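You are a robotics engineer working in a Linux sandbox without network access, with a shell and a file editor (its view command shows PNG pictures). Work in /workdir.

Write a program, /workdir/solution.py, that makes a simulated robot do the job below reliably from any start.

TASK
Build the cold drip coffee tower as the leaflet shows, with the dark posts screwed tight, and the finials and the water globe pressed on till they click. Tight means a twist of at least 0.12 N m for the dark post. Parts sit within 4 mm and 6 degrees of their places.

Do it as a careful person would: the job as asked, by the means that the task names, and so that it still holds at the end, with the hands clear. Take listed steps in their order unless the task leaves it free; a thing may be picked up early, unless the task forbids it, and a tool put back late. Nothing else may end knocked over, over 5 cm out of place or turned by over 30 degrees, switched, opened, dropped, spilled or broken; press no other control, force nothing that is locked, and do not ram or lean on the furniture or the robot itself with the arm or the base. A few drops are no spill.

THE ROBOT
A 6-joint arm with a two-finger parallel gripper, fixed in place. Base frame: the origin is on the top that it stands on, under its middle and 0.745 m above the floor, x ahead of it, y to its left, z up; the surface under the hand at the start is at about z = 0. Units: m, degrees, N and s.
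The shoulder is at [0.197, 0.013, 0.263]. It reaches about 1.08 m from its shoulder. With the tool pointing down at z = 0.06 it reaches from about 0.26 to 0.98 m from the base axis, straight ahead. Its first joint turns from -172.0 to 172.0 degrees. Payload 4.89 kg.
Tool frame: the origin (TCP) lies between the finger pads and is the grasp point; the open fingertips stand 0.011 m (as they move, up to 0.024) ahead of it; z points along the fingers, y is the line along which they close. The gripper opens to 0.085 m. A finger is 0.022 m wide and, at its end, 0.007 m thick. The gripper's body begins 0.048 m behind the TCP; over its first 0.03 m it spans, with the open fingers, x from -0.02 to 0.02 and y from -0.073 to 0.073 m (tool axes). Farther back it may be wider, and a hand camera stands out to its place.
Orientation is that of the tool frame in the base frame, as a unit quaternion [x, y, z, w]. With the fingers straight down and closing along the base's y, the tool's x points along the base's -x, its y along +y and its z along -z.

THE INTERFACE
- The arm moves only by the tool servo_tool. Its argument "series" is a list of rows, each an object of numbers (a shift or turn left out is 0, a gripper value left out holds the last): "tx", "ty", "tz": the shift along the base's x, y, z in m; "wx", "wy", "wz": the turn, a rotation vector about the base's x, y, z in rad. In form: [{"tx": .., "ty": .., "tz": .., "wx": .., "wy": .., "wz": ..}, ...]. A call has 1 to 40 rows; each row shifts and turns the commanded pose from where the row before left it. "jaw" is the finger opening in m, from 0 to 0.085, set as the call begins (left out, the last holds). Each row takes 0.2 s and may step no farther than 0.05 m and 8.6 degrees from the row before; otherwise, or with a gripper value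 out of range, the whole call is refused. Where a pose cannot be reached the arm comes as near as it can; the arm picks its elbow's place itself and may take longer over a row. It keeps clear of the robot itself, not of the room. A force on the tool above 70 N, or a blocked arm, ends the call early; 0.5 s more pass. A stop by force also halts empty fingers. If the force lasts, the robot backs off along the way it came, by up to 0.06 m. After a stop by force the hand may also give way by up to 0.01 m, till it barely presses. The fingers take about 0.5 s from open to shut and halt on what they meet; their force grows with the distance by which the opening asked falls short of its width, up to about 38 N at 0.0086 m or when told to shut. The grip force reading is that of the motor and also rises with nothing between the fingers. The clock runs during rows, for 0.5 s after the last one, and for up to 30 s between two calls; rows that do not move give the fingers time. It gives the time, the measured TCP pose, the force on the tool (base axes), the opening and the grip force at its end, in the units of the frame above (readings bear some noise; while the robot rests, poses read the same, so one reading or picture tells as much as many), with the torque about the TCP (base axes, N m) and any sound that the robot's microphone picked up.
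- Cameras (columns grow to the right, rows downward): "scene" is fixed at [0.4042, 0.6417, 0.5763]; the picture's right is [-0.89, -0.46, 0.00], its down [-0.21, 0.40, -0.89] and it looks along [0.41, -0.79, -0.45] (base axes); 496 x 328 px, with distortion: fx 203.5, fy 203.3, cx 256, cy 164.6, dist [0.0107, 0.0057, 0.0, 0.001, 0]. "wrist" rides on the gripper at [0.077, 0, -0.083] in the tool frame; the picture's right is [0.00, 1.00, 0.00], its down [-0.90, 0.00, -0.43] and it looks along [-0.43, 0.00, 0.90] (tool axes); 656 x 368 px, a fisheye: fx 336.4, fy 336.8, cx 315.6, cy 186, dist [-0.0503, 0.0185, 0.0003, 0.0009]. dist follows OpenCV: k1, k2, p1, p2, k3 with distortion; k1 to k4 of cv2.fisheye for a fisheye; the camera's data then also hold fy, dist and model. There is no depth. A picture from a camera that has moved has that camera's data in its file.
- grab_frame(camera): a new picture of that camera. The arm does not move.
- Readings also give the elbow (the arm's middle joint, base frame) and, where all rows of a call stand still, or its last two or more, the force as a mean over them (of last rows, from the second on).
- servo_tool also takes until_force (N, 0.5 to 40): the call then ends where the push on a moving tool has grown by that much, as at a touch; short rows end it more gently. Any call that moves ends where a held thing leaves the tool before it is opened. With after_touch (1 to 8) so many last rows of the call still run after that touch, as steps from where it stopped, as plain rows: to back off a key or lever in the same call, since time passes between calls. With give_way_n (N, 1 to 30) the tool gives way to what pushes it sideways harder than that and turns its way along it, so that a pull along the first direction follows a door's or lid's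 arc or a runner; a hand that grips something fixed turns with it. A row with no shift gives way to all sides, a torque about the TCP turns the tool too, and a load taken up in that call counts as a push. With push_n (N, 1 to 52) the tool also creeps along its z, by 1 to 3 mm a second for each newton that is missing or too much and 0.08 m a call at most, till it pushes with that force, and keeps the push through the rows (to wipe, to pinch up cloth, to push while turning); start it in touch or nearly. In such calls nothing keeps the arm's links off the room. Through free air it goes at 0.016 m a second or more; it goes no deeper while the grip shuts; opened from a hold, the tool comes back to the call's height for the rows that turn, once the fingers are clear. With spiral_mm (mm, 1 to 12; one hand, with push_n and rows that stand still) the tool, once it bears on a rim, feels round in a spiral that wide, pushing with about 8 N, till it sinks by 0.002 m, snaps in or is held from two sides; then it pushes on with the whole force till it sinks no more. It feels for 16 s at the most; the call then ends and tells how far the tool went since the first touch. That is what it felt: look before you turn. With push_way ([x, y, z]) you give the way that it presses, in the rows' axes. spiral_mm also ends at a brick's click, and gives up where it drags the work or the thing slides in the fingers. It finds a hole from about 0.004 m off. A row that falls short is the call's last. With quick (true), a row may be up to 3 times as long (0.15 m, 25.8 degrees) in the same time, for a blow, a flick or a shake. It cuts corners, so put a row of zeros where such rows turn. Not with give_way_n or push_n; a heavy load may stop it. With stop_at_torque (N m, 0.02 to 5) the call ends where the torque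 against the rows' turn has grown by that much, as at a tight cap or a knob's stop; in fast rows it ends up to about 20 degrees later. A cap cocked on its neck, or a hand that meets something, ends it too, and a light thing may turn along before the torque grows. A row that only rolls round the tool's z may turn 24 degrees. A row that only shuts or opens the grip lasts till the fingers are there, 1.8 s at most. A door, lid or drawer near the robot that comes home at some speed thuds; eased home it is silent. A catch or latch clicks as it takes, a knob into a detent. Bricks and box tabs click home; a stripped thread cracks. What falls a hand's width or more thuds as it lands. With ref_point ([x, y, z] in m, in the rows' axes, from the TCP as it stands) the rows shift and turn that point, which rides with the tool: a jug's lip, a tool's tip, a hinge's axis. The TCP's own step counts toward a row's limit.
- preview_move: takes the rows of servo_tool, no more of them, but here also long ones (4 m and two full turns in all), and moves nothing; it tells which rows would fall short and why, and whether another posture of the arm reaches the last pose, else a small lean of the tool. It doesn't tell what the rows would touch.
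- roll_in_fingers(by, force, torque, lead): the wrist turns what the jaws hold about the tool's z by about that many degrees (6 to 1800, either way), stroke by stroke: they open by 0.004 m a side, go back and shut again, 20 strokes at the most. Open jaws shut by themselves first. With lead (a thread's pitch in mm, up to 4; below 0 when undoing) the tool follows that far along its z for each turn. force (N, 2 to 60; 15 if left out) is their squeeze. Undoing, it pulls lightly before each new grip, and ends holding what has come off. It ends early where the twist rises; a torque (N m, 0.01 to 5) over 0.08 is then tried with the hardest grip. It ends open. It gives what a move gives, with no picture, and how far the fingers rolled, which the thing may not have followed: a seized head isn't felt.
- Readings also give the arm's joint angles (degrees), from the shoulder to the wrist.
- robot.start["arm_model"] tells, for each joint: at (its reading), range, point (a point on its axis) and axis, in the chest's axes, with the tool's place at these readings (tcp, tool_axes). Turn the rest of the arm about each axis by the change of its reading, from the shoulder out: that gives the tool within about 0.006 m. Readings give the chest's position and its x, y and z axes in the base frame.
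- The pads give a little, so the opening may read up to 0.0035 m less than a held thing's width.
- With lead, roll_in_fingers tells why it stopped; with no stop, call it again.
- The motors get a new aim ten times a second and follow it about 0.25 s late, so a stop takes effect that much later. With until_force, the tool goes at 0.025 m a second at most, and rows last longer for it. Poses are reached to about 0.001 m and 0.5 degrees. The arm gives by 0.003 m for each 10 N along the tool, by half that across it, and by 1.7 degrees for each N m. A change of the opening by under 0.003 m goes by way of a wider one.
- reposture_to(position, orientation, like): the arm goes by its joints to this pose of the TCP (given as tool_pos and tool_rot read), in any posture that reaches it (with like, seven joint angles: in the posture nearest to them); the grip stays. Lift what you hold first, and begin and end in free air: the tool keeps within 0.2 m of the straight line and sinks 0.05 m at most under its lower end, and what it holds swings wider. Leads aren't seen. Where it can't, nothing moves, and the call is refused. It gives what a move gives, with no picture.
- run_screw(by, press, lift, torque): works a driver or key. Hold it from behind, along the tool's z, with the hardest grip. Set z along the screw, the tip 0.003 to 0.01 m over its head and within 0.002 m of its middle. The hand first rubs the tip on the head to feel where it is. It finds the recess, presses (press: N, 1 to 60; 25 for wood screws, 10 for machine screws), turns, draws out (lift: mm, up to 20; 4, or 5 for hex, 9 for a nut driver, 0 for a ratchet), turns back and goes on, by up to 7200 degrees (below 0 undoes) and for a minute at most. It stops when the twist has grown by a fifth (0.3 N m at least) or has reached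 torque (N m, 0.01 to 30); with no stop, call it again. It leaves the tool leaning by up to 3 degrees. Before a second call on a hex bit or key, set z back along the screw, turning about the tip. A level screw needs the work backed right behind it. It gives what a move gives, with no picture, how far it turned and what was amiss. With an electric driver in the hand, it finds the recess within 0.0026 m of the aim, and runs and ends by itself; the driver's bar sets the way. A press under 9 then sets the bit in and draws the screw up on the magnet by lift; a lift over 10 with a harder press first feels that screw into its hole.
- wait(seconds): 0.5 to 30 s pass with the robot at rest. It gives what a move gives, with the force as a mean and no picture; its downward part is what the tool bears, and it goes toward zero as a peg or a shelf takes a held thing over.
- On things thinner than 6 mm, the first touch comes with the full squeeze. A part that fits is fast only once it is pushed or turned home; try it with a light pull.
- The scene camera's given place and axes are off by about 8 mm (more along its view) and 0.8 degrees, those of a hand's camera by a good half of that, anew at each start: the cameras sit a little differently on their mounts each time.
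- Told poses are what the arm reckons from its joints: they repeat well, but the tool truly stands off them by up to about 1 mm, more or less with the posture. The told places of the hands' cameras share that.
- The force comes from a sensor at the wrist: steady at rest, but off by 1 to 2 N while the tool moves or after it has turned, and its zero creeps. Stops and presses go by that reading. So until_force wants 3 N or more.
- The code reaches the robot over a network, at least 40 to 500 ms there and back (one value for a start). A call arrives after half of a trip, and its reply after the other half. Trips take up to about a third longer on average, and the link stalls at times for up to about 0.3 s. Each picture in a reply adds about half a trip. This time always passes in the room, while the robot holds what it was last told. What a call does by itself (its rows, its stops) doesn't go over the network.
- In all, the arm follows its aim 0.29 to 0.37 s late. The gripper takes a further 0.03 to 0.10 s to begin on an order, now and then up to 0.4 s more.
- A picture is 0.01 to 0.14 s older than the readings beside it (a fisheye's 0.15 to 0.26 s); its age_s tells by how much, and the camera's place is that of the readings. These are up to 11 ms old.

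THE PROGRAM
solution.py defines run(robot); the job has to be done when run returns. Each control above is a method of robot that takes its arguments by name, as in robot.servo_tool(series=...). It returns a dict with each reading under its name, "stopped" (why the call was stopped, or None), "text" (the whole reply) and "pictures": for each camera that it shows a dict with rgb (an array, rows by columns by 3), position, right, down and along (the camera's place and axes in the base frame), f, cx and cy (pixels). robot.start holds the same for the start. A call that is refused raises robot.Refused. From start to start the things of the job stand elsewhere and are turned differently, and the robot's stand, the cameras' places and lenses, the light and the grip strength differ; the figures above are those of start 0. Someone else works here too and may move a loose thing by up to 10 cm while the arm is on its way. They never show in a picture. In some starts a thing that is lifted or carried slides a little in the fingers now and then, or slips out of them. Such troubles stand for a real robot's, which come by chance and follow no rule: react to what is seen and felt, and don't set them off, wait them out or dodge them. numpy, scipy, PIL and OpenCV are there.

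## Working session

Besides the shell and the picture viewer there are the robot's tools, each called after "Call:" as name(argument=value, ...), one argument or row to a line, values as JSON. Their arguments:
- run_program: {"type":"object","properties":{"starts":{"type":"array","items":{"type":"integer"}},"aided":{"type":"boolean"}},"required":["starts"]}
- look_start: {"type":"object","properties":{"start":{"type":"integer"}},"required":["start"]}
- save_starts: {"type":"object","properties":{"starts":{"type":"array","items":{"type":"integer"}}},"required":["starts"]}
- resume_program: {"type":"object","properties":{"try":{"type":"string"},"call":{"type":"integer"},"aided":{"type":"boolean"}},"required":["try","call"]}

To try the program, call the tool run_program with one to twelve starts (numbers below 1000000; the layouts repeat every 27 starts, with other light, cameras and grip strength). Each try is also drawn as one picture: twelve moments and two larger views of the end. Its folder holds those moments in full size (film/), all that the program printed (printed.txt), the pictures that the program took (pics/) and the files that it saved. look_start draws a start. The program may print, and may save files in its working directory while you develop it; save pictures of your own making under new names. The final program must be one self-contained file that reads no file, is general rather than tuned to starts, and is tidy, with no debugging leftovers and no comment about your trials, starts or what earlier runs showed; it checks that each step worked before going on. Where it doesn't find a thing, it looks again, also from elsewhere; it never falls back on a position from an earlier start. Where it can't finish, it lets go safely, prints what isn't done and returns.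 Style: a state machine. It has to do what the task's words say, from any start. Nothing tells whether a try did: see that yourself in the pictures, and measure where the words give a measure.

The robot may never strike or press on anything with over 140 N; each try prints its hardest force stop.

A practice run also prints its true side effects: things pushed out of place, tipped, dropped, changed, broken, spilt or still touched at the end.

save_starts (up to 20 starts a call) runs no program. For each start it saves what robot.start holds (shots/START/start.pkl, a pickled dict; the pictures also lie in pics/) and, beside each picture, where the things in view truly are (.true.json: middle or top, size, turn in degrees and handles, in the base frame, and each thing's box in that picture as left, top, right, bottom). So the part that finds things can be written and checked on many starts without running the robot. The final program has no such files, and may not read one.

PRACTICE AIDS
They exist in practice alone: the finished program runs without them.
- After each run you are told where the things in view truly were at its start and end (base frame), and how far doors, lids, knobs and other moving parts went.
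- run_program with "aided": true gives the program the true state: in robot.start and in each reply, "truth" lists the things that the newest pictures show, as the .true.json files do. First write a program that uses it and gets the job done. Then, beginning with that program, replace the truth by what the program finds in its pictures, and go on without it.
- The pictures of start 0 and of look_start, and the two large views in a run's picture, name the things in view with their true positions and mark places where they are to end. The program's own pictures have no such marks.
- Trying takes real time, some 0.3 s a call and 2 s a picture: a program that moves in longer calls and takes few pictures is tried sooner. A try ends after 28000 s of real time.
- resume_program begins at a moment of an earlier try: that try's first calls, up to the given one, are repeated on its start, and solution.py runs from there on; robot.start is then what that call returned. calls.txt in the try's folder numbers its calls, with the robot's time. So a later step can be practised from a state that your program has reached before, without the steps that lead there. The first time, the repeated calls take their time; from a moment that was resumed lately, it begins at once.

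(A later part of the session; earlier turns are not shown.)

```bash
cd /workdir && sed -n 1,285p src/d_planning.py
```

```text
# ---------------------------------------------------------------- keeping clear

SHOULDER = np.array([0.06, 0.0, 0.263])
UPPER_ARM, FOREARM = 0.425, 0.392
PEDESTAL = Thing('pedestal', standing(SHOULDER * [1, 1, 0]))


def attitude(yaw, tilt=0.0):
    """The tool's axes with the fingers down, then tilted forward along the yaw."""
    return turn('ZY', [yaw, -tilt]) @ np.diag([-1.0, 1.0, -1.0])


def posture(places, axes):
    """For tool poses: the centres of balls along the arm, the last joint's angle, and which are in reach."""
    wrist3 = places - 0.242 * axes[:, :, 2]
    radius = np.hypot(*(wrist3 - SHOULDER)[:, :2].T)
    swing = heading(wrist3 - SHOULDER) - np.degrees(np.arcsin(np.minimum(0.134 / radius, 1)))
    left = polar(swing + 90)
    onward = unit(np.cross(axes[:, :, 2], left))
    span = wrist3 - 0.1 * onward - 0.134 * left - SHOULDER
    length = np.linalg.norm(span, axis=1, keepdims=True)
    along = (UPPER_ARM ** 2 - FOREARM ** 2 + length ** 2) / (2 * length)
    elbow = along * unit(span) + np.sqrt(np.maximum(UPPER_ARM ** 2 - along ** 2, 0)) * np.cross(unit(span), left)
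    balls = [share * elbow + 0.138 * left for share in np.linspace(0.5, 1, 5)]
    balls += [elbow + side * left for side in (0.027, 0.08)]
    balls += [elbow + share * (span - elbow) + 0.007 * left for share in np.linspace(0.1, 1, 9)]
    balls += [span + side * left for side in (-0.013, 0.05, 0.09, 0.134)]
    balls += [span + 0.134 * left + share * onward for share in (0.05, 0.11)]
    roll = np.degrees(np.arctan2((axes[:, :, 1] * onward).sum(1), -(axes[:, :, 0] * onward).sum(1)))
    in_reach = ((length[:, 0] < 0.807) & (length[:, 0] > 0.17) & (np.abs(roll) < 168)
                & ((span * polar(swing)).sum(1) > 0.13) & (np.abs((axes[:, :, 2] * left).sum(1)) < 0.9))
    return SHOULDER + np.stack(balls, 1), roll, in_reach


ARM_RADII = np.r_[[0.07] * 7, [0.055] * 15]


def hand_balls(width):
    """Balls (x, y, z, radius) round the fingers' ends, and round the rest of the hand and its camera."""
    pad, tip = width / 2 / MM, fingertip_advance(width) / MM
    ends = [(x, pad + 3.5, tip - back, 6.5) for x in (-7, 0, 7) for back in (4, 12, 20)]
    ends += [(x, pad + 8, tip - 28, 11) for x in (-5, 5)]
    rest = [(x, y, z, radius) for x in (-7, 7) for y, z, radius in
            ((pad + 16, tip - 48, 19), (pad / 2 + 32, tip / 2 - 67, 21), (48, -87, 25))]
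    middle = [(0, 0, -72, 27), (0, 0, -110, 49), (0, 0, -155, 49), (0, 0, -200, 52), (0, 0, -260, 55),
              (85, 0, -100, 45)]
    mirror = [1, -1, 1, 1]
    return np.vstack([ends, np.multiply(ends, mirror)]) * MM, np.vstack([rest, np.multiply(rest, mirror), middle]) * MM


def thing_balls(thing):
    """Balls that together cover a thing."""
    across = np.arange(-6, 7) * 0.014
    levels = np.linspace(0.004, thing.shape.height - 0.004, 1 + int(thing.shape.height / 0.014))
    points = thing.pose(list(itertools.product(across, across, levels)))
    depths = -thing.distance(points)
    points = points[(depths > -0.002) & (depths < 0.016)]
    return np.c_[points, np.full(len(points), 0.012)]


class Body:
    """The robot, with an opening and perhaps a load (in the tool's axes), among things.

    It also keeps away from snags, the poses at which it has met something unforeseen.
    """
    FAR = 0.04
    CRUISE = 0.09

    def __init__(self, things, snags, width, load=None):
        self.things, self.snags = things, snags
        ends, rest = hand_balls(width)
        self.balls = np.vstack([ends, rest, *([thing_balls(load)] if load else [])])
        self.ends, self.hand = len(ends), len(ends) + len(rest)

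    def clearance(self, poses, touching=None, floor=0.0):
        """The room round the robot at each pose, below zero where it can't be there.

        With a list of things that are being worked at, the load isn't counted, nor are the
        fingers' ends against these things and the table.
        """
        places, axes = np.array([pose.p for pose in poses]), np.array([pose.R for pose in poses])
        links, _, in_reach = posture(places, axes)
        balls = self.balls if touching is None else self.balls[:self.hand]
        centres = np.concatenate([places[:, None] + balls[:, :3] @ axes.transpose(0, 2, 1), links], 1)
        radii = np.broadcast_to(np.r_[balls[:, 3], ARM_RADII], centres.shape[:2])
        gaps = centres[..., 2] - radii
        gaps[:, :len(balls)] -= floor
        if touching is not None:
            gaps[:, :self.ends] = self.FAR
        for thing in [PEDESTAL, Mounting(), *self.things]:
            near = np.linalg.norm(centres - thing.middle, axis=2) < thing.extent + radii + self.FAR
            near[:, :self.ends] &= thing not in (touching or ())
            near[:, len(balls):] &= thing is not PEDESTAL
            if near.any():
                gaps[near] = np.minimum(gaps[near], thing.distance(centres[near]) - radii[near])
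        room = np.minimum(gaps.min(1), self.FAR)
        for snag in self.snags:
            apart = np.linalg.norm(places - snag.p, axis=1) + 0.07 * np.linalg.norm(axes - snag.R, axis=(1, 2))
            room = np.minimum(room, apart - 0.015)
        return np.where(in_reach, room, -1.0)

    def column(self, foot):
        """Poses straight above this one, as far up as the robot can go."""
        poses = [foot.shifted(rise * UP) for rise in (0, 0.02, 0.04, 0.06, 0.09, 0.12, 0.15, 0.19, 0.24, 0.3)]
        room = self.clearance(poses, ())
        blocked = np.flatnonzero(room[1:] < max(min(room[0], 0), -0.5) - 0.003)
        return poses[:blocked[0] + 1] if len(blocked) else poses

    def route(self, start, goal, lowest):
        """Poses to go through: up from the start, across, and down to the goal; None if there is no way.

        Where it can, it goes across above the lowest height, and high enough to clear any loose part.
        """
        ups, downs = self.column(start), self.column(goal)
        poses = ups + downs + stations(start, goal)
        places = np.array([pose.p for pose in poses])
        turns = np.array([Rotation.from_matrix(pose.R).as_quat() for pose in poses])
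        lengths = (np.linalg.norm(places[:, None] - places, axis=2) + 0.04
                   + 0.1 * np.arccos(np.minimum(np.abs(turns @ turns.T), 1)))
        upright = np.zeros(lengths.shape, bool)
        upright[0, :len(ups)] = upright[len(ups):len(ups) + len(downs), len(ups)] = True
        for floor, margin in ((max(lowest, self.CRUISE), 0.02), (lowest, 0.02), (lowest, 0.008),
                              (lowest / 3, 0.008), (0.0, 0.008), (0.0, 0.0)):
            room = self.clearance(poses, floor=floor)
            links = np.where(np.outer(room >= margin, room >= margin) | upright, lengths, 0)
            sure = upright.copy()
            for _ in range(400):
                before = dijkstra(links, indices=0, return_predecessors=True)[1]
                path = [len(ups)]
                while path[0] > 0:
                    path.insert(0, before[path[0]])
                if path[0] < 0:
                    break
                doubtful = [leg for leg in zip(path, path[1:]) if not sure[leg]]
                if not doubtful:
                    return [poses[index] for index in path[1:]]
                a, b = max(doubtful, key=lambda leg: lengths[leg])
                if self.clearance(between(poses[a], poses[b], 0.015, 6), floor=floor).min() >= margin:
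                    sure[a, b] = sure[b, a] = True
                else:
                    links[a, b] = links[b, a] = 0
        return None


def between(start, goal, step, degrees):
    """Poses at even steps from after the start up to the goal."""
    twist = start.twist_to(goal)
    count = int(max(np.linalg.norm(twist[:3]) / step, np.degrees(np.linalg.norm(twist[3:])) / degrees)) + 1
    return [start.twisted(twist * (index + 1) / count, start.p) for index in range(count)]


def stations(start, goal, count=80):
    """Poses strewn about the way from start to goal, turned the way round that the wrist allows."""
    ends = np.array([start.p, goal.p])
    axes = np.array([start.R, goal.R])
    yaws = heading(axes[:, :, 1]) - 90
    tilts = np.degrees(np.arctan2(-axes[:, 2, 0], -axes[:, 2, 2]))
    wound = heading(ends - SHOULDER) - posture(ends, axes)[1]
    yaws = wound + wrap(yaws - wound)
    chance = np.random.default_rng(0)
    poses = []
    for wild, share in itertools.product((False, True), np.linspace(0, 1, count)):
        weights = np.array([1 - share, share])
        aside = chance.normal(0, 0.13 if wild else 0.06, 3) * [1, 1, 0] + chance.uniform(0, 0.28) * UP
        yaw, tilt = weights @ yaws + wild * chance.normal(0, 25), weights @ tilts * (1 - wild * chance.random())
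        poses.append(Pose(weights @ ends + aside, attitude(yaw, tilt)))
    return poses


# ---------------------------------------------------------------- the parts and their places

@dataclass
class Part:
    """How a kind of part is gripped and where it sits (mm)."""
    width: float        # between the fingers
    low: float          # the fingertips stay so far above its foot
    band: float         # the height of the middle of what they grip
    seat: float         # the height of its foot in the tower
    entry: float        # how deep it goes onto or into its mate
    mate: str
    joint: str = 'rests'
    outer: bool = False
    shows: float = 0.3  # its outline fits at least so well from close by


PARTS = {
    'dark post': Part(22, 64, 83, 28, 7, 'studs', 'screws', outer=True),
    'carafe': Part(44, 59.5, 68, 24, 5, 'base'),
    'ring plate': Part(68, 1.8, 6, 116, 26, 'dark post'),
    'glass': Part(51, 47, 60, 118, 8, 'ring plate'),
    'filter': Part(10, 37, 42, 130, 58, 'glass'),
    'dish': Part(54, 7, 12, 181, 7, 'glass'),
    'pale post': Part(18.5, 76, 94, 126, 16, 'dark post', outer=True),
    'valve plate': Part(68, 1.8, 6, 230, 20, 'pale post'),
    'finial': Part(17.5, 2, 8, 240.5, 10, 'pale post', 'clicks', outer=True, shows=0.7),
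    'valve': Part(28, 30, 34.5, 210, 30, 'valve plate', shows=0.5),
    'globe': Part(52, 65, 72, 249, 13, 'valve plate', 'clicks'),
    'lid': Part(17.5, 18.5, 24, 322, 7, 'globe'),
}

# The leaflet's steps: a kind of part, and its pose on the base.
STEPS = [(kind, standing(polar(corner, POST_CIRCLE * part.outer) * MM + part.seat * MM * UP))
         for kind, part in PARTS.items() for corner in CORNERS[:3 if part.outer else 1]]


@dataclass
class Grasp:
    hand: Pose          # the tool in the part's axes
    width: float
    cost: float = 0.0
    skew: int = 0       # the closing fingers turn the part by so many degrees
    spare: float = 0.022

    @property
    def opening(self):
        return min(self.width + self.spare + abs(self.skew) * 0.7 * MM, 0.079)


def upright_grasps(kind, to_mount):
    part = PARTS[kind]

    def grasp(spot, yaw, tilt, width, cost, skew=0):
        axes = attitude(yaw + skew, tilt)
        tip = (part.low + 11 * abs(np.sin(np.radians(tilt)))) * MM
        band = max(part.band * MM, tip + 0.002)
        ahead = (band - tip) / np.cos(np.radians(tilt)) - fingertip_advance(width * MM)
        place = np.array([spot * MM, 0, band]) + ahead * axes[:, 2]
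        return Grasp(Pose(place, axes), width * MM, cost + abs(tilt) / 16 + 0.05 * (tilt < 0) + abs(skew) / 10, skew)

    if 'plate' in kind:
        found = [grasp(9, 0, 0, part.width, 0), grasp(9, 180, 0, part.width, 0.3)]
        if not to_mount:
            found += [grasp(spot, yaw, tilt, 26, 0.5 + spot / 100) for spot in (44, 54, 62)
                      for yaw in (0, 180) for tilt in range(-42, 43, 6)]
            found += [grasp(58, yaw, tilt, 26, 1, skew) for skew in (-24, -12, 12, 24)
                      for yaw in (0, 180) for tilt in (-36, -30, -24, 24, 30, 36)]
    else:
        most = 0 if to_mount and part.joint == 'screws' else 16 if kind == 'valve' and to_mount else 24
        found = [grasp(0, 0, tilt, part.width, 0) for tilt in range(-most, most + 1, 8)]
    return found


def lying_grasps(thing, purpose):
    """The hand comes aslant, so that the fingertips clear both what the part lies on and its foot."""
    part, down, post = PARTS[thing.kind], -thing.pose.R[2], 'post' in thing.kind
    if purpose == 'mount' and thing.kind in ('dark post', 'filter'):
        return
    least, most = {'mount': (-46, 46), 'stand': (-80, 48), 'lay': (-135, 135)}[purpose]
    ways = itertools.product(range(-66, 37, 6), (1, -1), (0, -10, 10, -20, 20) if purpose == 'lay' else (0,),
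                             (0, 15, 30, 45, 60) if post and purpose != 'mount' else (0,), (1.2, 3.5)[:1 + post])
    for tilt, side, roll, lower, gap in ways:
        slant, spare = tilt + side * thing.pose.lean, 8 if purpose == 'lay' else 14
        axes, middle = turn('z', roll) @ attitude(90 - 90 * side, slant), (part.band - lower) * UP
        tip = middle + 6 * axes[:, 2]
        tip[2] = max(tip[2], part.low - lower - 12 * (thing.kind == 'filter') + 11 * abs(axes[2, 0]))
        corner = np.abs(down @ axes[:, :2]) @ [11, (part.width + spare) / 2 + 7]
        tip -= down * max((tip - middle) @ down + corner + gap - part.width / 2, 0)
        if least < slant < most and (roll == 0 or abs(tilt) < 20 and (tip - middle) @ axes[:, 2] > 1):
            place = tip * MM - fingertip_advance(part.width * MM) * axes[:, 2]
            cost = abs(slant) / 25 * (purpose != 'lay') + (tilt / 70) ** 2 + abs(roll) / 20 + lower / 50
            yield Grasp(Pose(place, axes), part.width * MM, cost, spare=spare * MM)


def grasps(thing, purpose):
    """The ways to hold a part in order to 'mount' it, or to 'stand' or 'lay' it elsewhere; the best first."""
    found = lying_grasps(thing, purpose) if thing.lying else upright_grasps(thing.kind, purpose == 'mount')
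    return sorted(found, key=lambda grasp: grasp.cost)


@dataclass
class Stand:
    """A pose of the tool at a part, and how good it is."""
    tool: Pose
    merit: float


def best_stand(part, grasp, body, rise, touching=()):
    """The best turn of a grasp round a part, with room to come and go from that far above; or None."""
    turns = [0] if part.lying else np.arange(0, 360, part.shape.symmetry or 10)
    tools = [part.pose @ standing((0, 0, 0), angle) @ grasp.hand for angle in turns]
    room = body.clearance(tools + [tool.shifted(rise * UP) for tool in tools], touching).reshape(2, -1).min(0)
    roll = posture(np.array([tool.p for tool in tools]), np.array([tool.R for tool in tools]))[1]
    merits = np.where(room >= 0, 80 * np.minimum(room, 0.007) + 15 * np.minimum(room, 0.03) - 0.4 * np.abs(roll) / 180, -np.inf)
```

```bash
cd /workdir && cat src/e_arm.py; cat t29.py; cat drop.py; cat ed.py; cat snap.py
```

```text
# ---------------------------------------------------------------- moving the arm

class Setback(Exception):
    """Something went wrong that calls for a fresh look; it may name a part, and a pose to keep away from."""

    def __init__(self, message, thing=None, snag=None):
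        super().__init__(message)
        self.thing, self.snag = thing, snag


class Arm:
    """The robot's controls, with its last readings and the pose that it is commanded to."""

    def __init__(self, robot):
        self.robot = robot
        self.mount = Pose()
        self.sounds = []
        self.note(robot.start)
        self.aim = self.pose

    def note(self, reply):
        """Takes in a reply's readings; returns why the call stopped early, if it did."""
        self.pose = Pose(reply['tool_pos'], Rotation.from_quat(reply['tool_rot']).as_matrix())
        self.width = reply['width']
        self.sounds += re.findall(r'\w+', str(reply.get('heard') or ''))
        return reply['stopped']

    def rest(self):
        self.note(self.robot.wait(seconds=0.5))

    def move(self, goal, step, **options):
        """Goes straight to the goal in rows of at most that step; returns why it stopped early, if it did."""
        count = len(between(self.aim, goal, step, 7))
        row = dict(zip(('tx', 'ty', 'tz', 'wx', 'wy', 'wz'), map(float, self.aim.twist_to(goal) / count)))
        for sent in range(0, count, 39):
            rows = [row] * min(39, count - sent) + [{'tx': 0.0}] * (count - sent <= 39)
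            stopped = self.note(self.robot.servo_tool(series=rows, **options))
            if stopped:
                self.rest()
                self.aim = self.pose
                return stopped
        miss = goal.twist_to(self.pose)
        self.aim = goal.twisted(0.3 * miss, goal.p)
        if np.linalg.norm(miss[:3]) > 0.006 and not options:
            self.aim = self.pose
            return 'it fell short'
        return None

    def go(self, goal, step=0.04):
        """A move through free air; if something is in its way, the tool backs off as it came."""
        start, stopped, snag = self.aim, self.move(goal, step), None
        if stopped and 'left the tool' not in stopped:
            snag = self.pose
            self.move(between(snag, start, 0.05, 15)[0], 0.02)
        if stopped:
            raise Setback(f'a move was stopped: {stopped}', snag=snag)

    def settle(self, goal):
        """A move through free air, corrected till the tool is right over the goal."""
        for _ in range(3):
            self.go(goal, 0.015)
            if np.linalg.norm((self.pose.p - goal.p)[:2]) < 0.5 * MM:
                return
            self.aim = self.pose

    def feel(self, goal, force, step=0.002):
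        """Moves till the goal or a touch of that force; returns how far above the goal it ended."""
        self.move(goal, step, until_force=force)
        return self.pose.p[2] - goal.p[2]

    def set_jaw(self, opening):
        self.note(self.robot.servo_tool(series=[{'tx': 0.0}] * 3, jaw=float(min(opening, 0.085))))

    def screw(self, degrees, torque):
        """Rolls the held thing; returns whether the torque was reached, and how far the fingers rolled."""
        reply = self.robot.roll_in_fingers(by=degrees, force=30, torque=torque, lead=float(np.sign(degrees)))
        stopped = self.note(reply)
        self.aim = self.pose
        return 'torque asked' in str(stopped), abs(reply.get('fingers rolled', 0))

    def look(self):
        self.rest()
        return View(self.robot.grab_frame(camera='wrist')['pictures']['wrist'], self.width, self.mount)
from dev import *
from truth import things
R=[]
for s in range(27):
    T=things(s); T=T if isinstance(T,list) else list(T.values())
    o={}
    for t in T:
        k,p=true_pose(t); o[k]=max(o.get(k,0),np.linalg.norm(p.p[:2]-[.06,0]))
    R.append((s,{k:round(float(v),3) for k,v in o.items() if v>.9 and k in PARTS}))
print(*R,sep='\n')
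w=World()
for kind in ('valve plate','valve','finial'):
  for r in np.arange(.98,1.2,.02):
    out=''
    for yaw in range(0,120 if 'plate' in kind else 1,8):
        t=Thing(kind,standing(np.array([.06,0,0])+polar(-20,r),160+yaw)); p=w.picks(t,'stand',[])
        out+=' %4s'%('%.1f'%p[0].merit if p else '-')
    print(kind,'%.2f'%r,out)

# ---- development only: drops of my own, to practise the recovery
_rng=None; _plan={}
_carry=TowerJob.carry
def _carry2(s):
    global _rng
    if _rng is None:
        _rng=np.random.default_rng(int(abs(s.world.base.pose.p[0]*1e6)))
        for steps,p in (((0,1,2),.45),((8,9,10),.6),((6,),.2),((12,13,14),1),((15,),1)):
            if _rng.random()<p: _plan[int(_rng.choice(steps))]=1
        print('plan of own drops',sorted(_plan))
    if s.load and s.load.kind==STEPS[s.world.done][0] and _plan.pop(s.world.done,0):
        k=s.load.kind; post='post' in k
        s.arm.go(s.arm.aim.shifted(UP*(.035 if post else .03)),.02); s.check_grip()
        ang=np.radians(_rng.uniform(2,7) if post else 25 if k=='valve' else 40)*-1
        side=polar(_rng.uniform(0,360),.012)
        s.arm.go(s.arm.aim.twisted(np.r_[side+UP*(0 if post else .01),-ang*s.arm.aim.R[:,1]],s.arm.aim.p),.02)
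        print('OWN DROP',k); s.arm.set_jaw(s.arm.width+.012); s.arm.rest(); s.rise(); s.arm.set_jaw(0); s.check_grip()
    return _carry(s)
TowerJob.carry=_carry2
A,B,C,D,E,F,X=['/workdir/src/%s.py'%n for n in 'a_geometry b_vision c_finding d_planning e_arm f_job x_debug'.split()]
def sub(f,a,b,n=1):
    s=open(f).read(); assert s.count(a)>=1,(f,a); assert n==0 or s.count(a)==1,('many',f,a); open(f,'w').write(s.replace(a,b))
def span(f,a,b,new):
    s=open(f).read(); i=s.index(a); j=s.index(b,i+1) if b else len(s); open(f,'w').write(s[:i]+new+s[j:])
from dev import *
import sol_dev
def undump(o):
    if isinstance(o,list): return [undump(a) for a in o]
    if isinstance(o,dict) and o.get('#')=='img': return cv2.imdecode(o['png'],0)/1000
    if isinstance(o,dict) and '#' in o:
        c=getattr(sol_dev,o['#']); r=c.__new__(c); r.__dict__.update({k:undump(v) for k,v in o.items() if k!='#'}); return r
    return o
class J: pass
def snap(f):
    name,d,m,a,calls,n=pickle.load(open(glob.glob(f)[0],'rb')); j=J(); j.__dict__.update({k:undump(v) for k,v in d.items()}); j.mount=undump(m); j.aim=undump(a); j.n=n
    if j.world.clutter: j.world.others[1]=j.world.clutter
    j.world.__dict__.setdefault('snags',[]); j.world.leaflet.__init__(j.world.leaflet.pose); j.world.others[0]=j.world.leaflet
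    return j
def show(p):
    l,roll,ok=posture(p.p[None],p.R[None])
    span=np.linalg.norm(l[0,15]-SHOULDER)
    return '%s yaw %.0f tilt %.0f roll %.0f span %.3f %s'%(p.p.round(3),p.yaw,np.degrees(np.arctan2(-p.R[2,0],-p.R[2,2])),roll[0],span,ok[0])
```

```bash
cd /workdir && cat src/f_job.py
```

```text
# ---------------------------------------------------------------- the job

class State(Enum):
    SURVEY = auto()
    CALIBRATE = auto()
    CHART = auto()
    INSPECT = auto()
    CHOOSE = auto()
    APPROACH = auto()
    GRASP = auto()
    CARRY = auto()
    PARK = auto()
    SET_DOWN = auto()
    AIM = auto()
    INSERT = auto()
    SCREW = auto()
    RELEASE = auto()
    CHECK = auto()
    RECOVER = auto()
    LEAVE = auto()
    DONE = auto()


def survey_poses(attempt):
    """Poses along the table, which runs aslant in front of the robot; each attempt has others."""
    across, height, yaw, tilt = [(0.39, 0.37, -135, -10), (0.3, 0.37, -45, -15), (0.5, 0.33, -100, -10)][attempt % 3]
    return [Pose(polar(-45, along) + polar(45, across) + height * UP, attitude(yaw, tilt))
            for along in (0.14, 0.29, 0.44, 0.59, 0.74)]


def calibration_poses(base):
    return [Pose(base.pose.p - polar(yaw, back) + height * UP, attitude(yaw, tilt)) for yaw, tilt, height, back in
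            ((-160, 0, 0.2, 0), (-115, 22, 0.2, 0.06), (-70, 0, 0.17, -0.01), (10, 0, 0.29, 0.02), (70, 0, 0.19, 0))]


class TowerJob:
    """The state machine: each state is a method that returns the next state."""
    MOST_SETBACKS = 40
    MOST_LOOKS = 5
    TIGHT = 0.2
    # The sideways offsets at which a part is tried on its seat, with a fresh aim before each round.
    ROUNDS = [[np.zeros(3), *polar(np.arange(first, 360, step), radius * MM)]
              for radius, first, step in ((1.0, 30, 60), (1.7, 0, 40), (2.6, 15, 30))]

    def __init__(self, robot):
        self.robot = robot
        self.arm = Arm(robot)
        self.world = World()
        self.lowest = 0.3
        self.views = []
        self.site = None
        self.inspected = []
        self.looks_in_vain = 0
        self.setbacks = 0
        self.transfer = None
        self.stand = None
        self.load = None
        self.round = 0
        self.may_doubt = True

    def run(self):
        state = State.SURVEY
        while state is not State.DONE:
            try:
                state = getattr(self, state.name.lower())()
            except (Setback, self.robot.Refused) as trouble:
                print(f'{state.name}: {trouble}')
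                self.note(trouble)
                state = State.DONE if state is State.LEAVE else State.RECOVER
        if self.world.done < len(STEPS):
            print('Not done:', ', '.join(kind for kind, _ in STEPS[self.world.done:]))
        else:
            print('The tower is built.')

    # ---- helpers

    @property
    def part(self):
        return PARTS[self.transfer.thing.kind]

    @property
    def hopeless(self):
        return self.setbacks > self.MOST_SETBACKS or self.looks_in_vain > self.MOST_LOOKS

    @property
    def grip(self):
        return Grasp(self.load.pose.inverse(), self.transfer.grasp.width)

    def note(self, trouble):
        self.setbacks += 1
        if getattr(trouble, 'thing', None):
            self.site = trouble.thing.middle * [1, 1, 0]
            self.world.unsure.append(trouble.thing)
        if getattr(trouble, 'snag', None):
            self.world.snags.append(trouble.snag)

    def held(self, tool):
        return self.load.at(tool @ self.load.pose)

    def body(self):
        return Body(self.world.things(), self.world.snags, self.arm.width, self.load)

    def travel(self, goal):
        route = self.body().route(self.arm.aim, goal, self.lowest)
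        if route is None:
            raise Setback('there is no clear way')
        for pose in route:
            try:
                self.arm.go(pose, 0.03 if self.load else 0.04)
            finally:
                self.check_grip()

    def rise(self):
        self.arm.go(self.body().column(self.arm.aim)[:5][-1])

    def check_grip(self):
        if self.load and self.arm.width < self.transfer.grasp.width - 0.005:
            lost, self.load = self.held(self.arm.pose), None
            raise Setback(f'the {lost.kind} is not in the fingers', lost)

    def check_table(self, view):
        """Calls for a survey, once for each step, where a loose part has left its place."""
        gone = self.world.gone(view, [self.held(view.tool)] if self.load else []) if self.may_doubt else []
        if gone:
            self.may_doubt = False
            raise Setback(f'the {gone[0].kind} is no longer where it was', gone[0])

    def sight(self, thing, view):
        """Corrects a loose part's pose by a view from close by, and returns that correction."""
        near, far = (locate(thing, [view], self.world.things(), spread) for spread in (2.5, 8))
        found = far if far.score > near.score + 0.15 else near
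        if found.score < (PARTS[thing.kind].shows if self.may_doubt else Part.shows):
            self.may_doubt = False
            raise Setback(f'the {thing.kind} is not seen as it was', thing)
        thing.pose = found.motion @ thing.pose
        return found.motion

    def look_from(self, poses):
        """A view from each pose, or from above it where things are in the way."""
        views = []
        for pose in poses:
            column = [pose.shifted(rise * UP) for rise in (0, 0.03, 0.06, 0.1)]
            clear = np.flatnonzero(self.body().clearance(column, floor=self.lowest) > 0.015)
            if len(clear):
                self.travel(column[clear[0]])
                views.append(self.arm.look())
                if self.load:
                    views[-1].mask(thing_balls(self.held(views[-1].tool))[:, :3])
        return views

    def worth_a_look(self, site):
        return len(self.inspected) < 4 and all(np.linalg.norm(site - seen) > 0.06 for seen in self.inspected)

    def not_found(self, what):
        self.looks_in_vain += 1
        print(f'Not found: {what}')
        return State.RECOVER

    # ---- states

    def survey(self):
        """Takes pictures all along the table."""
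        if not self.load and self.arm.width < 0.08:
            self.arm.set_jaw(0.085)
        posts_about = any('post' in kind for kind, _ in STEPS[self.world.done:])
        self.lowest = max(self.lowest, 0.15 if posts_about else Body.CRUISE)
        self.views, self.inspected = self.look_from(survey_poses(self.looks_in_vain)), []
        return State.CHART if self.world.leaflet else State.CALIBRATE

    def calibrate(self):
        """Measures the camera's mount, and the base with its studs, from close by."""
        chart = Chart(self.views)
        leaflet = chart.leaflet()
        base = max(chart.upright('base', 1, []), key=lambda thing: thing.score, default=None)
        if leaflet is None or base is None or base.score < 0.5:
            return self.not_found('the base and the leaflet')
        self.world.others, self.lowest = [leaflet], 0.13
        close = self.look_from(calibration_poses(base))
        self.arm.mount = measure_mount(self.views + close, base)
        for view in self.views + close:
            view.correct(self.arm.mount)
        if not self.world.find_tower(Chart(self.views + close)):
            return self.not_found('the studs of the base')
        self.world.leaflet = Chart(self.views).leaflet() or leaflet
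        return State.CHART

    def chart(self):
        """Finds everything in the pictures; what is unsure or missing is looked at closely, or from elsewhere."""
        missing = self.world.update(self.views, self.load, self.site)
        self.world.unsure = [thing for thing in self.world.unsure if self.worth_a_look(thing.middle)]
        if self.world.unsure or (missing and self.site is not None and self.worth_a_look(self.site)):
            self.inspected.append(self.world.unsure[0].middle if self.world.unsure else self.site)
            return State.INSPECT
        if 'base' in missing or (missing and self.looks_in_vain < 2):
            return self.not_found(', '.join(missing))
        if self.site is None:
            self.site = self.world.base.middle
        self.lowest = 0.0
        return State.CARRY if self.load else State.CHOOSE

    def inspect(self):
        """Adds pictures of one site from close by."""
        self.views += self.look_from(self.world.close_up_poses(self.inspected[-1], self.body(), self.lowest))
        return State.CHART

    def choose(self):
        """Settles which part is moved next, and how."""
        if self.world.done == len(STEPS) or self.hopeless:
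            return State.LEAVE
        if self.looks_in_vain > 2:
            self.world.clutter.height, self.world.snags = 0.035, []
        self.transfer = self.world.next_transfer()
        if self.transfer is None:
            return self.not_found(f'the {STEPS[self.world.done][0]}, or a way to grip it')
        self.looks_in_vain = self.round = 0
        self.setbacks += self.transfer.spot is not None
        return State.APPROACH

    def approach(self):
        """Brings the open hand above the part, and measures its place from there."""
        thing, grasp = self.transfer.thing, self.transfer.grasp
        self.stand = self.world.pick_stand(thing, grasp, self.world.things(thing)).tool
        self.arm.set_jaw(grasp.opening)
        self.travel(self.stand.shifted(hover_height(thing.kind) * UP))
        view = self.arm.look()
        motion = self.sight(thing, view)
        self.check_table(view)
        if np.linalg.norm(motion(self.stand.p) - self.stand.p) > 0.008:
            return State.CHOOSE
        self.stand = motion @ self.stand
        return State.GRASP

    def grasp(self):
        """Closes the fingers on the part, and measures how it sits in them."""
        thing, grasp = self.transfer.thing, self.transfer.grasp
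        self.arm.go(self.stand.shifted((hover_height(thing.kind) - 0.012) * UP))
        if self.arm.feel(self.stand, 6, 0.005) > 0.002:
            raise Setback(f'the fingers met something on their way to the {thing.kind}', thing, self.stand)
        self.arm.set_jaw(0)
        view = self.arm.look()
        pivot = view.tool((0, 0, fingertip_advance(grasp.width)))
        spread = 2 if grasp.skew else 1
        turning = {'rz': spread} if thing.shape.symmetry or thing.lying else {}
        leaning_over = {'ry': 0.6} if 'post' in thing.kind else {}
        twists = freedoms(turn('z', view.tool.yaw), x=spread, y=spread, **turning, **leaning_over)
        guesses = [thing.at(thing.pose.twisted(np.r_[0, 0, 0, 0, 0, np.radians(angle)], pivot))
                   for angle in np.linspace(0, grasp.skew, 1 + abs(grasp.skew) // 6)]
        found, guess = max(((fit([guess], [view], twists, self.world.things(thing), pivot), guess)
                            for guess in guesses), key=lambda trial: trial[0].score)
        if abs(self.arm.width - grasp.width) > 0.004 or found.score < World.ABSENT:
            self.arm.set_jaw(grasp.opening)
            raise Setback(f'the fingers did not close on the {thing.kind} as they should', thing, self.stand)
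        self.load = thing.at(view.tool.inverse() @ found.motion @ guess.pose)
        self.world.loose.remove(thing)
        self.arm.sounds.clear()
        return State.CARRY

    def carry(self):
        """Takes the part to a little above its seat, or above its spot on the table."""
        things = self.world.things()
        if self.transfer.spot:
            stand, gap = self.world.pick_stand(self.load.at(self.transfer.spot), self.grip, things), 0
        else:
            stand, gap = self.world.seat_stand(self.world.done, self.grip, things), self.part.entry * MM
        if stand is None:
            print(f'There is no room to put the {self.load.kind} where it was to go')
            self.setbacks += 1
            return State.RECOVER if self.hopeless else State.PARK
        self.stand = stand.tool
        self.travel(self.stand.shifted((gap + World.LOOK_GAP) * UP))
        return State.SET_DOWN if self.transfer.spot else State.AIM

    def park(self):
        """Finds a spot on the table for the held part, to grip it anew from there."""
        spot = self.world.parking(self.held(self.arm.pose), self.grip)
        if spot is None:
            raise Setback(f'there is no room for the {self.load.kind} on the table')
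        self.transfer.spot = spot
        return State.CARRY

    def set_down(self):
        """Lowers the part till it bears on the table."""
        view = self.arm.look()
        self.check_table(view)
        spot = self.transfer.spot = self.stand @ self.load.pose
        self.load = follow_load(self.load, view, self.round > 0)
        self.stand = spot @ self.load.pose.inverse()
        self.arm.go(self.stand.shifted(World.LOOK_GAP * UP))
        if self.arm.feel(self.stand.shifted(-0.005 * UP), 4) > 0.02:
            raise Setback(f'something is in the way of the {self.load.kind}')
        self.check_grip()
        return State.RELEASE

    def aim(self):
        """Measures both the part and its seat in one picture."""
        view = self.arm.look()
        self.check_grip()
        self.load = follow_load(self.load, view, self.round > 0)
        seat = self.world.find_seat(view, self.held(view.tool))
        if seat is None:
            raise Setback('the tower is not where it was')
        yaw, symmetry = self.held(view.tool).pose.yaw, self.load.shape.symmetry
        spare = wrap(yaw - seat.yaw, symmetry) if symmetry else 0
        self.stand = standing(seat.p, yaw - spare) @ self.load.pose.inverse()
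        return State.INSERT

    def insert(self):
        """Tries the part gently on its seat and round it, till it goes down all the way or clicks."""
        entry, clicks = self.part.entry * MM, self.part.joint == 'clicks'
        for offset in self.ROUNDS[self.round]:
            home = self.stand.shifted(offset)
            self.arm.settle(home.shifted((entry + 0.003) * UP))
            short = self.arm.feel(home.shifted(-0.005 * UP), 5) - 0.005
            if -0.003 < short < entry - 0.0025 and (short > 0.0015 or clicks):
                short = self.arm.feel(home.shifted(-0.012 * UP), 18 if clicks else 10) - 0.012
            self.check_grip()
            if ('snap' in self.arm.sounds) if clicks else (abs(short) < 0.003):
                return State.SCREW if self.part.joint == 'screws' else State.RELEASE
            self.arm.go(home.shifted((entry + 0.003) * UP), 0.01)
            if short < 0:
                break
        self.arm.go(self.stand.shifted((entry + World.LOOK_GAP) * UP), 0.01)
        self.round += 1
        if self.round < len(self.ROUNDS):
            return State.AIM
        print(f'The {self.load.kind} does not go in')
        self.setbacks += 3
        return State.PARK

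    def screw(self):
        """Turns the post till it is tight; one that jams early is undone and set on anew."""
        load, self.load, turned = self.load, None, 0
        for _ in range(3):
            tight, rolled = self.arm.screw(1800, self.TIGHT)
            turned += rolled
            if tight and turned > 540:
                return State.RELEASE
            if tight:
                self.arm.screw(-turned - 360, 2 * self.TIGHT)
                break
        self.arm.set_jaw(0)
        self.load = load
        raise Setback('the post does not get tight as it should')

    def release(self):
        """Opens the fingers a little, and draws them off upward."""
        thing = self.transfer.thing
        if self.load:
            thing.pose, self.load = self.held(self.arm.pose).pose, None
            self.arm.set_jaw(self.arm.width + (0.006 if thing.kind == 'filter' else 0.012))
        if self.transfer.spot:
            thing.pose = self.transfer.spot.shifted((thing.pose.p - self.transfer.spot.p) * [1, 1, 0])
            self.world.loose.append(thing)
        else:
            self.world.done += 1
            self.may_doubt, self.world.snags = True, []
        self.arm.go(self.arm.aim.shifted(0.02 * UP), 0.008)
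        self.arm.go(self.arm.aim.shifted((hover_height(thing.kind) - 0.02) * UP), 0.02)
        return State.CHECK

    def check(self):
        """Looks whether the part has stayed where it was put."""
        thing, view = self.transfer.thing, self.arm.look()
        if self.transfer.spot:
            self.sight(thing, view)
        elif not (self.world.follow_tower([view]) and self.world.top_shows([view])):
            raise Setback(f'the {thing.kind} is not seen in its seat', self.world.seat(self.world.done - 1))
        self.check_table(view)
        return State.CHOOSE

    def recover(self):
        """Backs off upward, to look afresh or else to give up with an empty hand."""
        if self.setbacks > self.MOST_SETBACKS + 5:
            return State.LEAVE
        self.check_grip()
        self.rise()
        if not self.hopeless:
            return State.SURVEY
        return State.PARK if self.load else State.LEAVE

    def leave(self):
        """Takes the hand clear; what it still holds is first lowered onto whatever is below."""
        if self.load:
            self.arm.feel(self.arm.aim.shifted(-self.held(self.arm.aim).pose.p[2] * UP), 4, 0.005)
            self.arm.set_jaw(self.arm.width + 0.012)
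            self.load = None
        self.rise()
        return State.DONE


def run(robot):
    TowerJob(robot).run()
```

```bash
cd /workdir && cat src/b_vision.py
```

```text
# ---------------------------------------------------------------- vision

CAMERA_MOUNT = Pose((0.077, 0, -0.0828),
                    np.array([(0, 1, 0), (-0.9026, 0, -0.4305), (-0.4305, 0, 0.9026)]).T)
SEE_THROUGH = ('leaflet', 'rack', 'clutter')


def sample(image, pixels):
    """The image's values at these pixels, interpolated; zero outside it."""
    flat = np.asarray(pixels, np.float32).reshape(-1, 2)
    padded = np.resize(flat, (-(-max(len(flat), 1) // 512), 512, 2))
    values = cv2.remap(image, padded, None, cv2.INTER_LINEAR).reshape(-1, *image.shape[2:])
    return values[:len(flat)].reshape(np.shape(pixels)[:-1] + image.shape[2:])


def fingertip_advance(width):
    """How far the fingertips stand ahead of the TCP at that opening."""
    return 0.011 + 0.057 * (np.sqrt(1 - ((width / 2 - 0.0055) / 0.057) ** 2) - np.cos(np.radians(40)))


def edge_tensor(colour):
    """The colour gradient's structure tensor (xx, xy, yy), with hue weighing more than shade."""
    grey = colour.mean(2, keepdims=True)
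    image = cv2.GaussianBlur(grey + 2 * (colour - grey), (0, 0), 0.7)
    dx = cv2.Scharr(image, -1, 1, 0) / 32
    dy = cv2.Scharr(image, -1, 0, 1) / 32
    return np.dstack([(dx * dx).mean(2), (dx * dy).mean(2), (dy * dy).mean(2)])


def edge_field(tensor, faint=0.025):
    """Edge strength from 0 to 1, as a vector of twice the edge normal's angle."""
    xx, xy, yy = np.moveaxis(tensor, 2, 0)
    return np.dstack([xx - yy, 2 * xy]) / (xx + yy + faint ** 2)[..., None]


class View:
    """A wrist picture with its camera, the tool's pose and the opening when it was taken."""

    def __init__(self, picture, width, correction=Pose()):
        left, _, right = np.linalg.svd(np.array([picture[k] for k in ('right', 'down', 'along')]).T)
        self.told = Pose(picture['position'], left @ right)
        self.tool = self.told @ CAMERA_MOUNT.inverse()
        self.focal = np.array([picture['f'], picture['fy']])
        self.centre = np.array([picture['cx'], picture['cy']])
        self.lens = np.r_[picture['dist'][::-1], 1]
        self.width = width
        self.rgb = picture['rgb']
        self.correct(correction)
        self.colour = self.rgb.astype(np.float32) / self.table_colour()
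        self.tensor = edge_tensor(self.colour)
        self.edges = edge_field(self.tensor)
        self.soft_edges = cv2.GaussianBlur(self.edges, (0, 0), 2)

    def correct(self, correction):
        """Applies the measured error of the camera's mount, and masks the fingers anew."""
        self.camera = self.told @ correction
        self.free = np.zeros(self.rgb.shape[:2], np.float32)
        self.free[3:-3, 3:-3] = 1
        tip, pad = fingertip_advance(self.width), self.width / 2
        blocks = [(0.012, -0.0005, 0.009, 0.001, -0.04), (0.012, 0.002, 0.017, -0.018, -0.04),
                  (0.021, -0.002, 0.032, -0.035, -0.06)]
        for side, (half, inner, outer, front, back) in itertools.product((-1, 1), blocks):
            box = itertools.product((-half, half), (side * (pad + inner), side * (pad + outer)),
                                    (tip + front, tip + back))
            self.mask(self.tool(list(box)))

    def mask(self, points):
        """Leaves out the part of the picture that these points span."""
        cv2.fillConvexPoly(self.free, cv2.convexHull(self.project(points).round().astype(np.int32)), 0)

    def table_colour(self):
        """The commonest near-grey colour of the picture."""
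        pixels = self.rgb[::4, ::4][self.free[::4, ::4] > 0].astype(np.float32) + 1
        logs = np.log(pixels)
        greyish = (np.ptp(logs, axis=1) < 0.35) & (pixels[:, 1] > 70) & (pixels[:, 1] < 200)
        return np.median(pixels[greyish] if greyish.any() else pixels, axis=0)

    def project(self, points, camera=None):
        local = (camera or self.camera).local(points)
        off_axis = np.hypot(local[..., 0], local[..., 1]) + 1e-12
        angle = np.minimum(np.arctan2(off_axis, local[..., 2]), 1.6)
        scale = angle * np.polyval(self.lens, angle ** 2) / off_axis
        return local[..., :2] * scale[..., None] * self.focal + self.centre

    def sight(self, pixels):
        """The directions of these pixels' rays, in the camera's axes."""
        flat = (pixels - self.centre) / self.focal
        angle = bent = np.linalg.norm(flat, axis=-1, keepdims=True)
        for _ in range(6):
            angle = bent / np.polyval(self.lens, angle ** 2)
        return np.concatenate([unit(flat) * np.sin(angle), np.cos(angle)], -1)

    def outline(self, thing, others=()):
        """The edge points of a thing that this view should show, with their normals in it."""
        eye = self.camera.p
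        points, tangents = thing.shape.contour(thing.pose.local(eye))
        points, tangents = thing.pose(points), tangents @ thing.pose.R.T
        pixels = self.project(points)
        along = self.project(points + MM * tangents) - pixels
        shown = sample(self.free, pixels) > 0.99
        sight = unit(thing.middle - eye)
        for other in others:
            aside = np.linalg.norm(np.cross(other.middle - eye, sight))
            if other is not thing and shown.any() and aside < other.extent + thing.extent:
                hull = other.shape.hull + np.array([0, 0, 1.5, 1, 0]) * MM
                shown[shown] = ~ray_hits(other.pose.local(points[shown]), other.pose.local(eye), hull)
        return points[shown], unit(along[shown])[:, ::-1] * [1, -1]

    def agreement(self, pixels, normals, edges=None):
        """From -1 to 1: how well an edge with that normal shows at each pixel."""
        doubled = np.stack([normals[:, 0] ** 2 - normals[:, 1] ** 2, 2 * normals[:, 0] * normals[:, 1]], -1)
        return (sample(self.edges if edges is None else edges, pixels) * doubled).sum(-1)

    def match(self, thing, edges=None):
        """How well a thing's outline lies on the picture's edges."""
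        points, normals = self.outline(thing)
        return self.agreement(self.project(points), normals, edges).sum() / max(len(points), 12)

    def nearest_edges(self, pixels, normals, reach):
        """The distance along each normal to the likeliest edge, and that edge's weight."""
        steps = np.arange(-reach - 1, reach + 1.01, 0.5)
        tensors = sample(self.tensor, pixels[:, None] + steps[:, None] * normals[:, None])
        nx, ny = normals.T[:, :, None]
        slope = np.sqrt(np.maximum(tensors[..., 0] * nx * nx + 2 * tensors[..., 1] * nx * ny
                                   + tensors[..., 2] * ny * ny, 0))
        before, here, after = slope[:, :-4], slope[:, 2:-2], slope[:, 4:]
        peaks = (here >= slope[:, 1:-3]) & (here > slope[:, 3:-1]) & (2 * here > before + after)
        best = np.argmax(peaks * here * np.exp(-(steps[2:-2] / reach) ** 2), axis=1)
        before, here, after, found = (a[np.arange(len(best)), best] for a in (before, here, after, peaks))
        fine = np.clip(0.5 * (after - before) / np.maximum(2 * here - before - after, 1e-6), -0.5, 0.5)
        offsets = steps[2:-2][best] + fine
        weights = self.agreement(pixels + offsets[:, None] * normals, normals)
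        return offsets, found * np.maximum(weights, 0) ** 2


def freedoms(axes=np.eye(3), **spreads):
    """The ways a pose may be off, as twists of one spread: x, y, z in mm, rx, ry, rz in degrees."""
    twists = np.zeros((len(spreads), 6))
    for twist, (name, spread) in zip(twists, spreads.items()):
        axis = axes[:, 'xyz'.index(name[-1])]
        twist[:] = np.r_[0 * axis, np.radians(spread) * axis] if name[0] == 'r' else np.r_[spread * MM * axis, 0 * axis]
    return twists


@dataclass
class Fit:
    motion: Pose
    score: float
    points: int


def fit(things, views, twists, others=(), pivot=None):
    """The motion, of up to some 2.5 spreads along the twists, that lays things on the views' edges."""
    pivot = things[0].middle if pivot is None else pivot
    others = [other for other in others if other not in things and other.kind not in SEE_THROUGH]

    def linearise(amounts):
        motion = Pose().twisted(amounts @ twists, pivot)
        moved = [thing.at(motion @ thing.pose) for thing in things]
        for view in views:
            outlines = [view.outline(thing, [*others, *moved]) for thing in moved]
            points, normals = (np.vstack(part) for part in zip(*outlines))
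            pixels = view.project(points)
            moves = twists[:, None, :3] + np.cross(twists[:, None, 3:], points - motion(pivot))
            yield view, pixels, normals, (view.project(points + 0.01 * moves) - pixels) / 0.01

    amounts = np.zeros(len(twists))
    seen = [entry for entry in linearise(amounts) if len(entry[1])]
    if sum(len(entry[1]) for entry in seen) < 12:
        return Fit(Pose(), 0.0, 0)

    swing = np.max([np.linalg.norm(slopes, axis=2).mean(1) for *_, slopes in seen], axis=0)
    counts = np.ceil(2.5 * swing / 1.5)
    while np.prod(2 * counts + 1) > 6000:
        counts[np.argmax(counts)] -= 1
    trials = np.stack(np.meshgrid(*[np.linspace(-2.5, 2.5, 2 * int(n) + 1) for n in counts]), -1)
    trials = trials.reshape(-1, len(twists))
    blur = float(np.clip(np.max(2.5 * swing / counts) / 2, 0.7, 3))
    total, used = 0, 0
    for view, pixels, normals, slopes in seen:
        some = slice(None, None, 1 + len(pixels) // 100)
        moved = pixels[some] + np.tensordot(trials, slopes[:, some], 1)
        total = total + view.agreement(moved, normals[some], cv2.GaussianBlur(view.edges, (0, 0), blur)).sum(1)
        used += moved.shape[1]
    amounts = trials[np.argmax(total / used - 0.008 * (trials ** 2).sum(1))]

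    for reach in (2 * blur + 1.5, 3.0, 2.5, 2.0, 2.0, 1.5):
        normal, pull = np.eye(len(twists)), -amounts
        for view, pixels, normals, slopes in linearise(amounts):
            if len(pixels):
                offsets, weights = view.nearest_edges(pixels, normals, reach)
                rows = (slopes * normals).sum(2)
                weighted = rows * weights / (1 + (2.5 * offsets / reach) ** 2) / 3
                normal, pull = normal + weighted @ rows.T, pull + weighted @ offsets
        amounts = amounts + np.linalg.solve(normal, pull)
    marks = np.concatenate([view.agreement(pixels, normals) for view, pixels, normals, _ in linearise(amounts)])
    return Fit(Pose().twisted(amounts @ twists, pivot), float(marks.sum() / max(len(marks), 12)), len(marks))


def nearest_views(views, place, count=5):
    return sorted(views, key=lambda view: np.linalg.norm(view.camera.p - place))[:count]


def locate(thing, views, others, spread):
    """The fit of a thing on the table that may be off by a few times the spread (mm)."""
    turning = {'rz': min(spread + 1, 4)} if thing.shape.symmetry else {}
    if thing.lying:
        turning = {'rz': np.degrees(0.8 * spread * MM / thing.extent)}
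    return fit([thing], nearest_views(views, thing.middle), freedoms(x=spread, y=spread, **turning), others)


def follow_load(load, view, doubtful):
    """The load as it sits in the fingers now: it may have slid down there, or even turned."""
    held = load.at(view.tool @ load.pose)
    lowered = max((held.at(held.pose.shifted(-drop * MM * UP)) for drop in range(-4, 18)), key=view.match)
    best = fit([lowered], [view], freedoms(z=0.5))
    pose, to_beat = best.motion @ lowered.pose, best.score + (0.03 if doubtful else 0.08) + 4 / max(best.points, 1)
    if np.linalg.norm(pose.p - held.pose.p) < 1.5 * MM:
        pose = held.pose
    axes = turn('z', view.tool.yaw)
    ways = [freedoms(axes, x=1.5, z=2.5, ry=5), freedoms(axes, x=0.7, y=1, z=1.5, rz=6)]
    for start, twists in itertools.product((lowered, held), ways if load.shape.symmetry else ways[:1]):
        askew = fit([start], [view], twists, pivot=view.tool((0, 0, fingertip_advance(view.width) - 0.005)))
        if askew.score > to_beat:
            pose, to_beat = askew.motion @ start.pose, askew.score
    return load.at(view.tool.inverse() @ pose)


def measure_mount(views, thing):
    """The error of the camera's mount, from spots that several views share.

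    These tell little of the camera's height, so that is set by a thing that stands on the table.
    """
    sift = cv2.SIFT_create(contrastThreshold=0.02, enable_precise_upscale=True)
    features = []
    for view in views:
        spots, marks = sift.detectAndCompute(cv2.cvtColor(view.rgb, cv2.COLOR_RGB2GRAY),
                                             cv2.erode(view.free, np.ones((9, 9))).astype(np.uint8))
        if len(spots) > 1:
            features.append((view.told, view.sight(np.array([spot.pt for spot in spots])), marks))
    pairs = []
    for (told_a, rays_a, marks_a), (told_b, rays_b, marks_b) in itertools.combinations(features, 2):
        matches = np.array([(best.queryIdx, best.trainIdx) for best, second
                            in cv2.BFMatcher().knnMatch(marks_a, marks_b, k=2)
                            if best.distance < 0.7 * second.distance]).reshape(-1, 2).astype(int)
        pairs.append((told_a, rays_a[matches[:, 0]], told_b, rays_b[matches[:, 1]]))

    def correction(error, depth):
        """Shifts the camera along the tool's axes (mm) and turns it (mrad)."""
        return Pose(np.r_[error[:2], depth] * MM @ CAMERA_MOUNT.R,
                    Rotation.from_rotvec(error[2:] * MM).as_matrix())

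    def misses(error, depth):
        result, mount = [error / 30], correction(error, depth)
        for told_a, rays_a, told_b, rays_b in pairs:
            a, b = told_a @ mount, told_b @ mount
            u, v, between = rays_a @ a.R.T, rays_b @ b.R.T, unit(b.p - a.p)
            plane_u, plane_v = np.cross(between, u), np.cross(between, v)
            result.append((plane_u * v).sum(1) / np.sqrt((plane_u ** 2 + plane_v ** 2).sum(1))
                          * views[0].focal[0])
        return np.concatenate(result)

    error, depth = np.zeros(5), 0.0
    for scale, spread in ((2.0, 5), (0.5, 2), (0.3, 1), (0.3, 1)):
        error = least_squares(misses, error, loss='cauchy', f_scale=scale, args=(depth,)).x
        for view in views:
            view.correct(correction(error, depth))
        pose = fit([thing], views, freedoms(x=spread, y=spread, z=spread, rz=2)).motion @ thing.pose
        depth += pose.p[2] / MM
        thing = thing.at(pose.shifted(-pose.p[2] * UP))
    return correction(error, depth)
```

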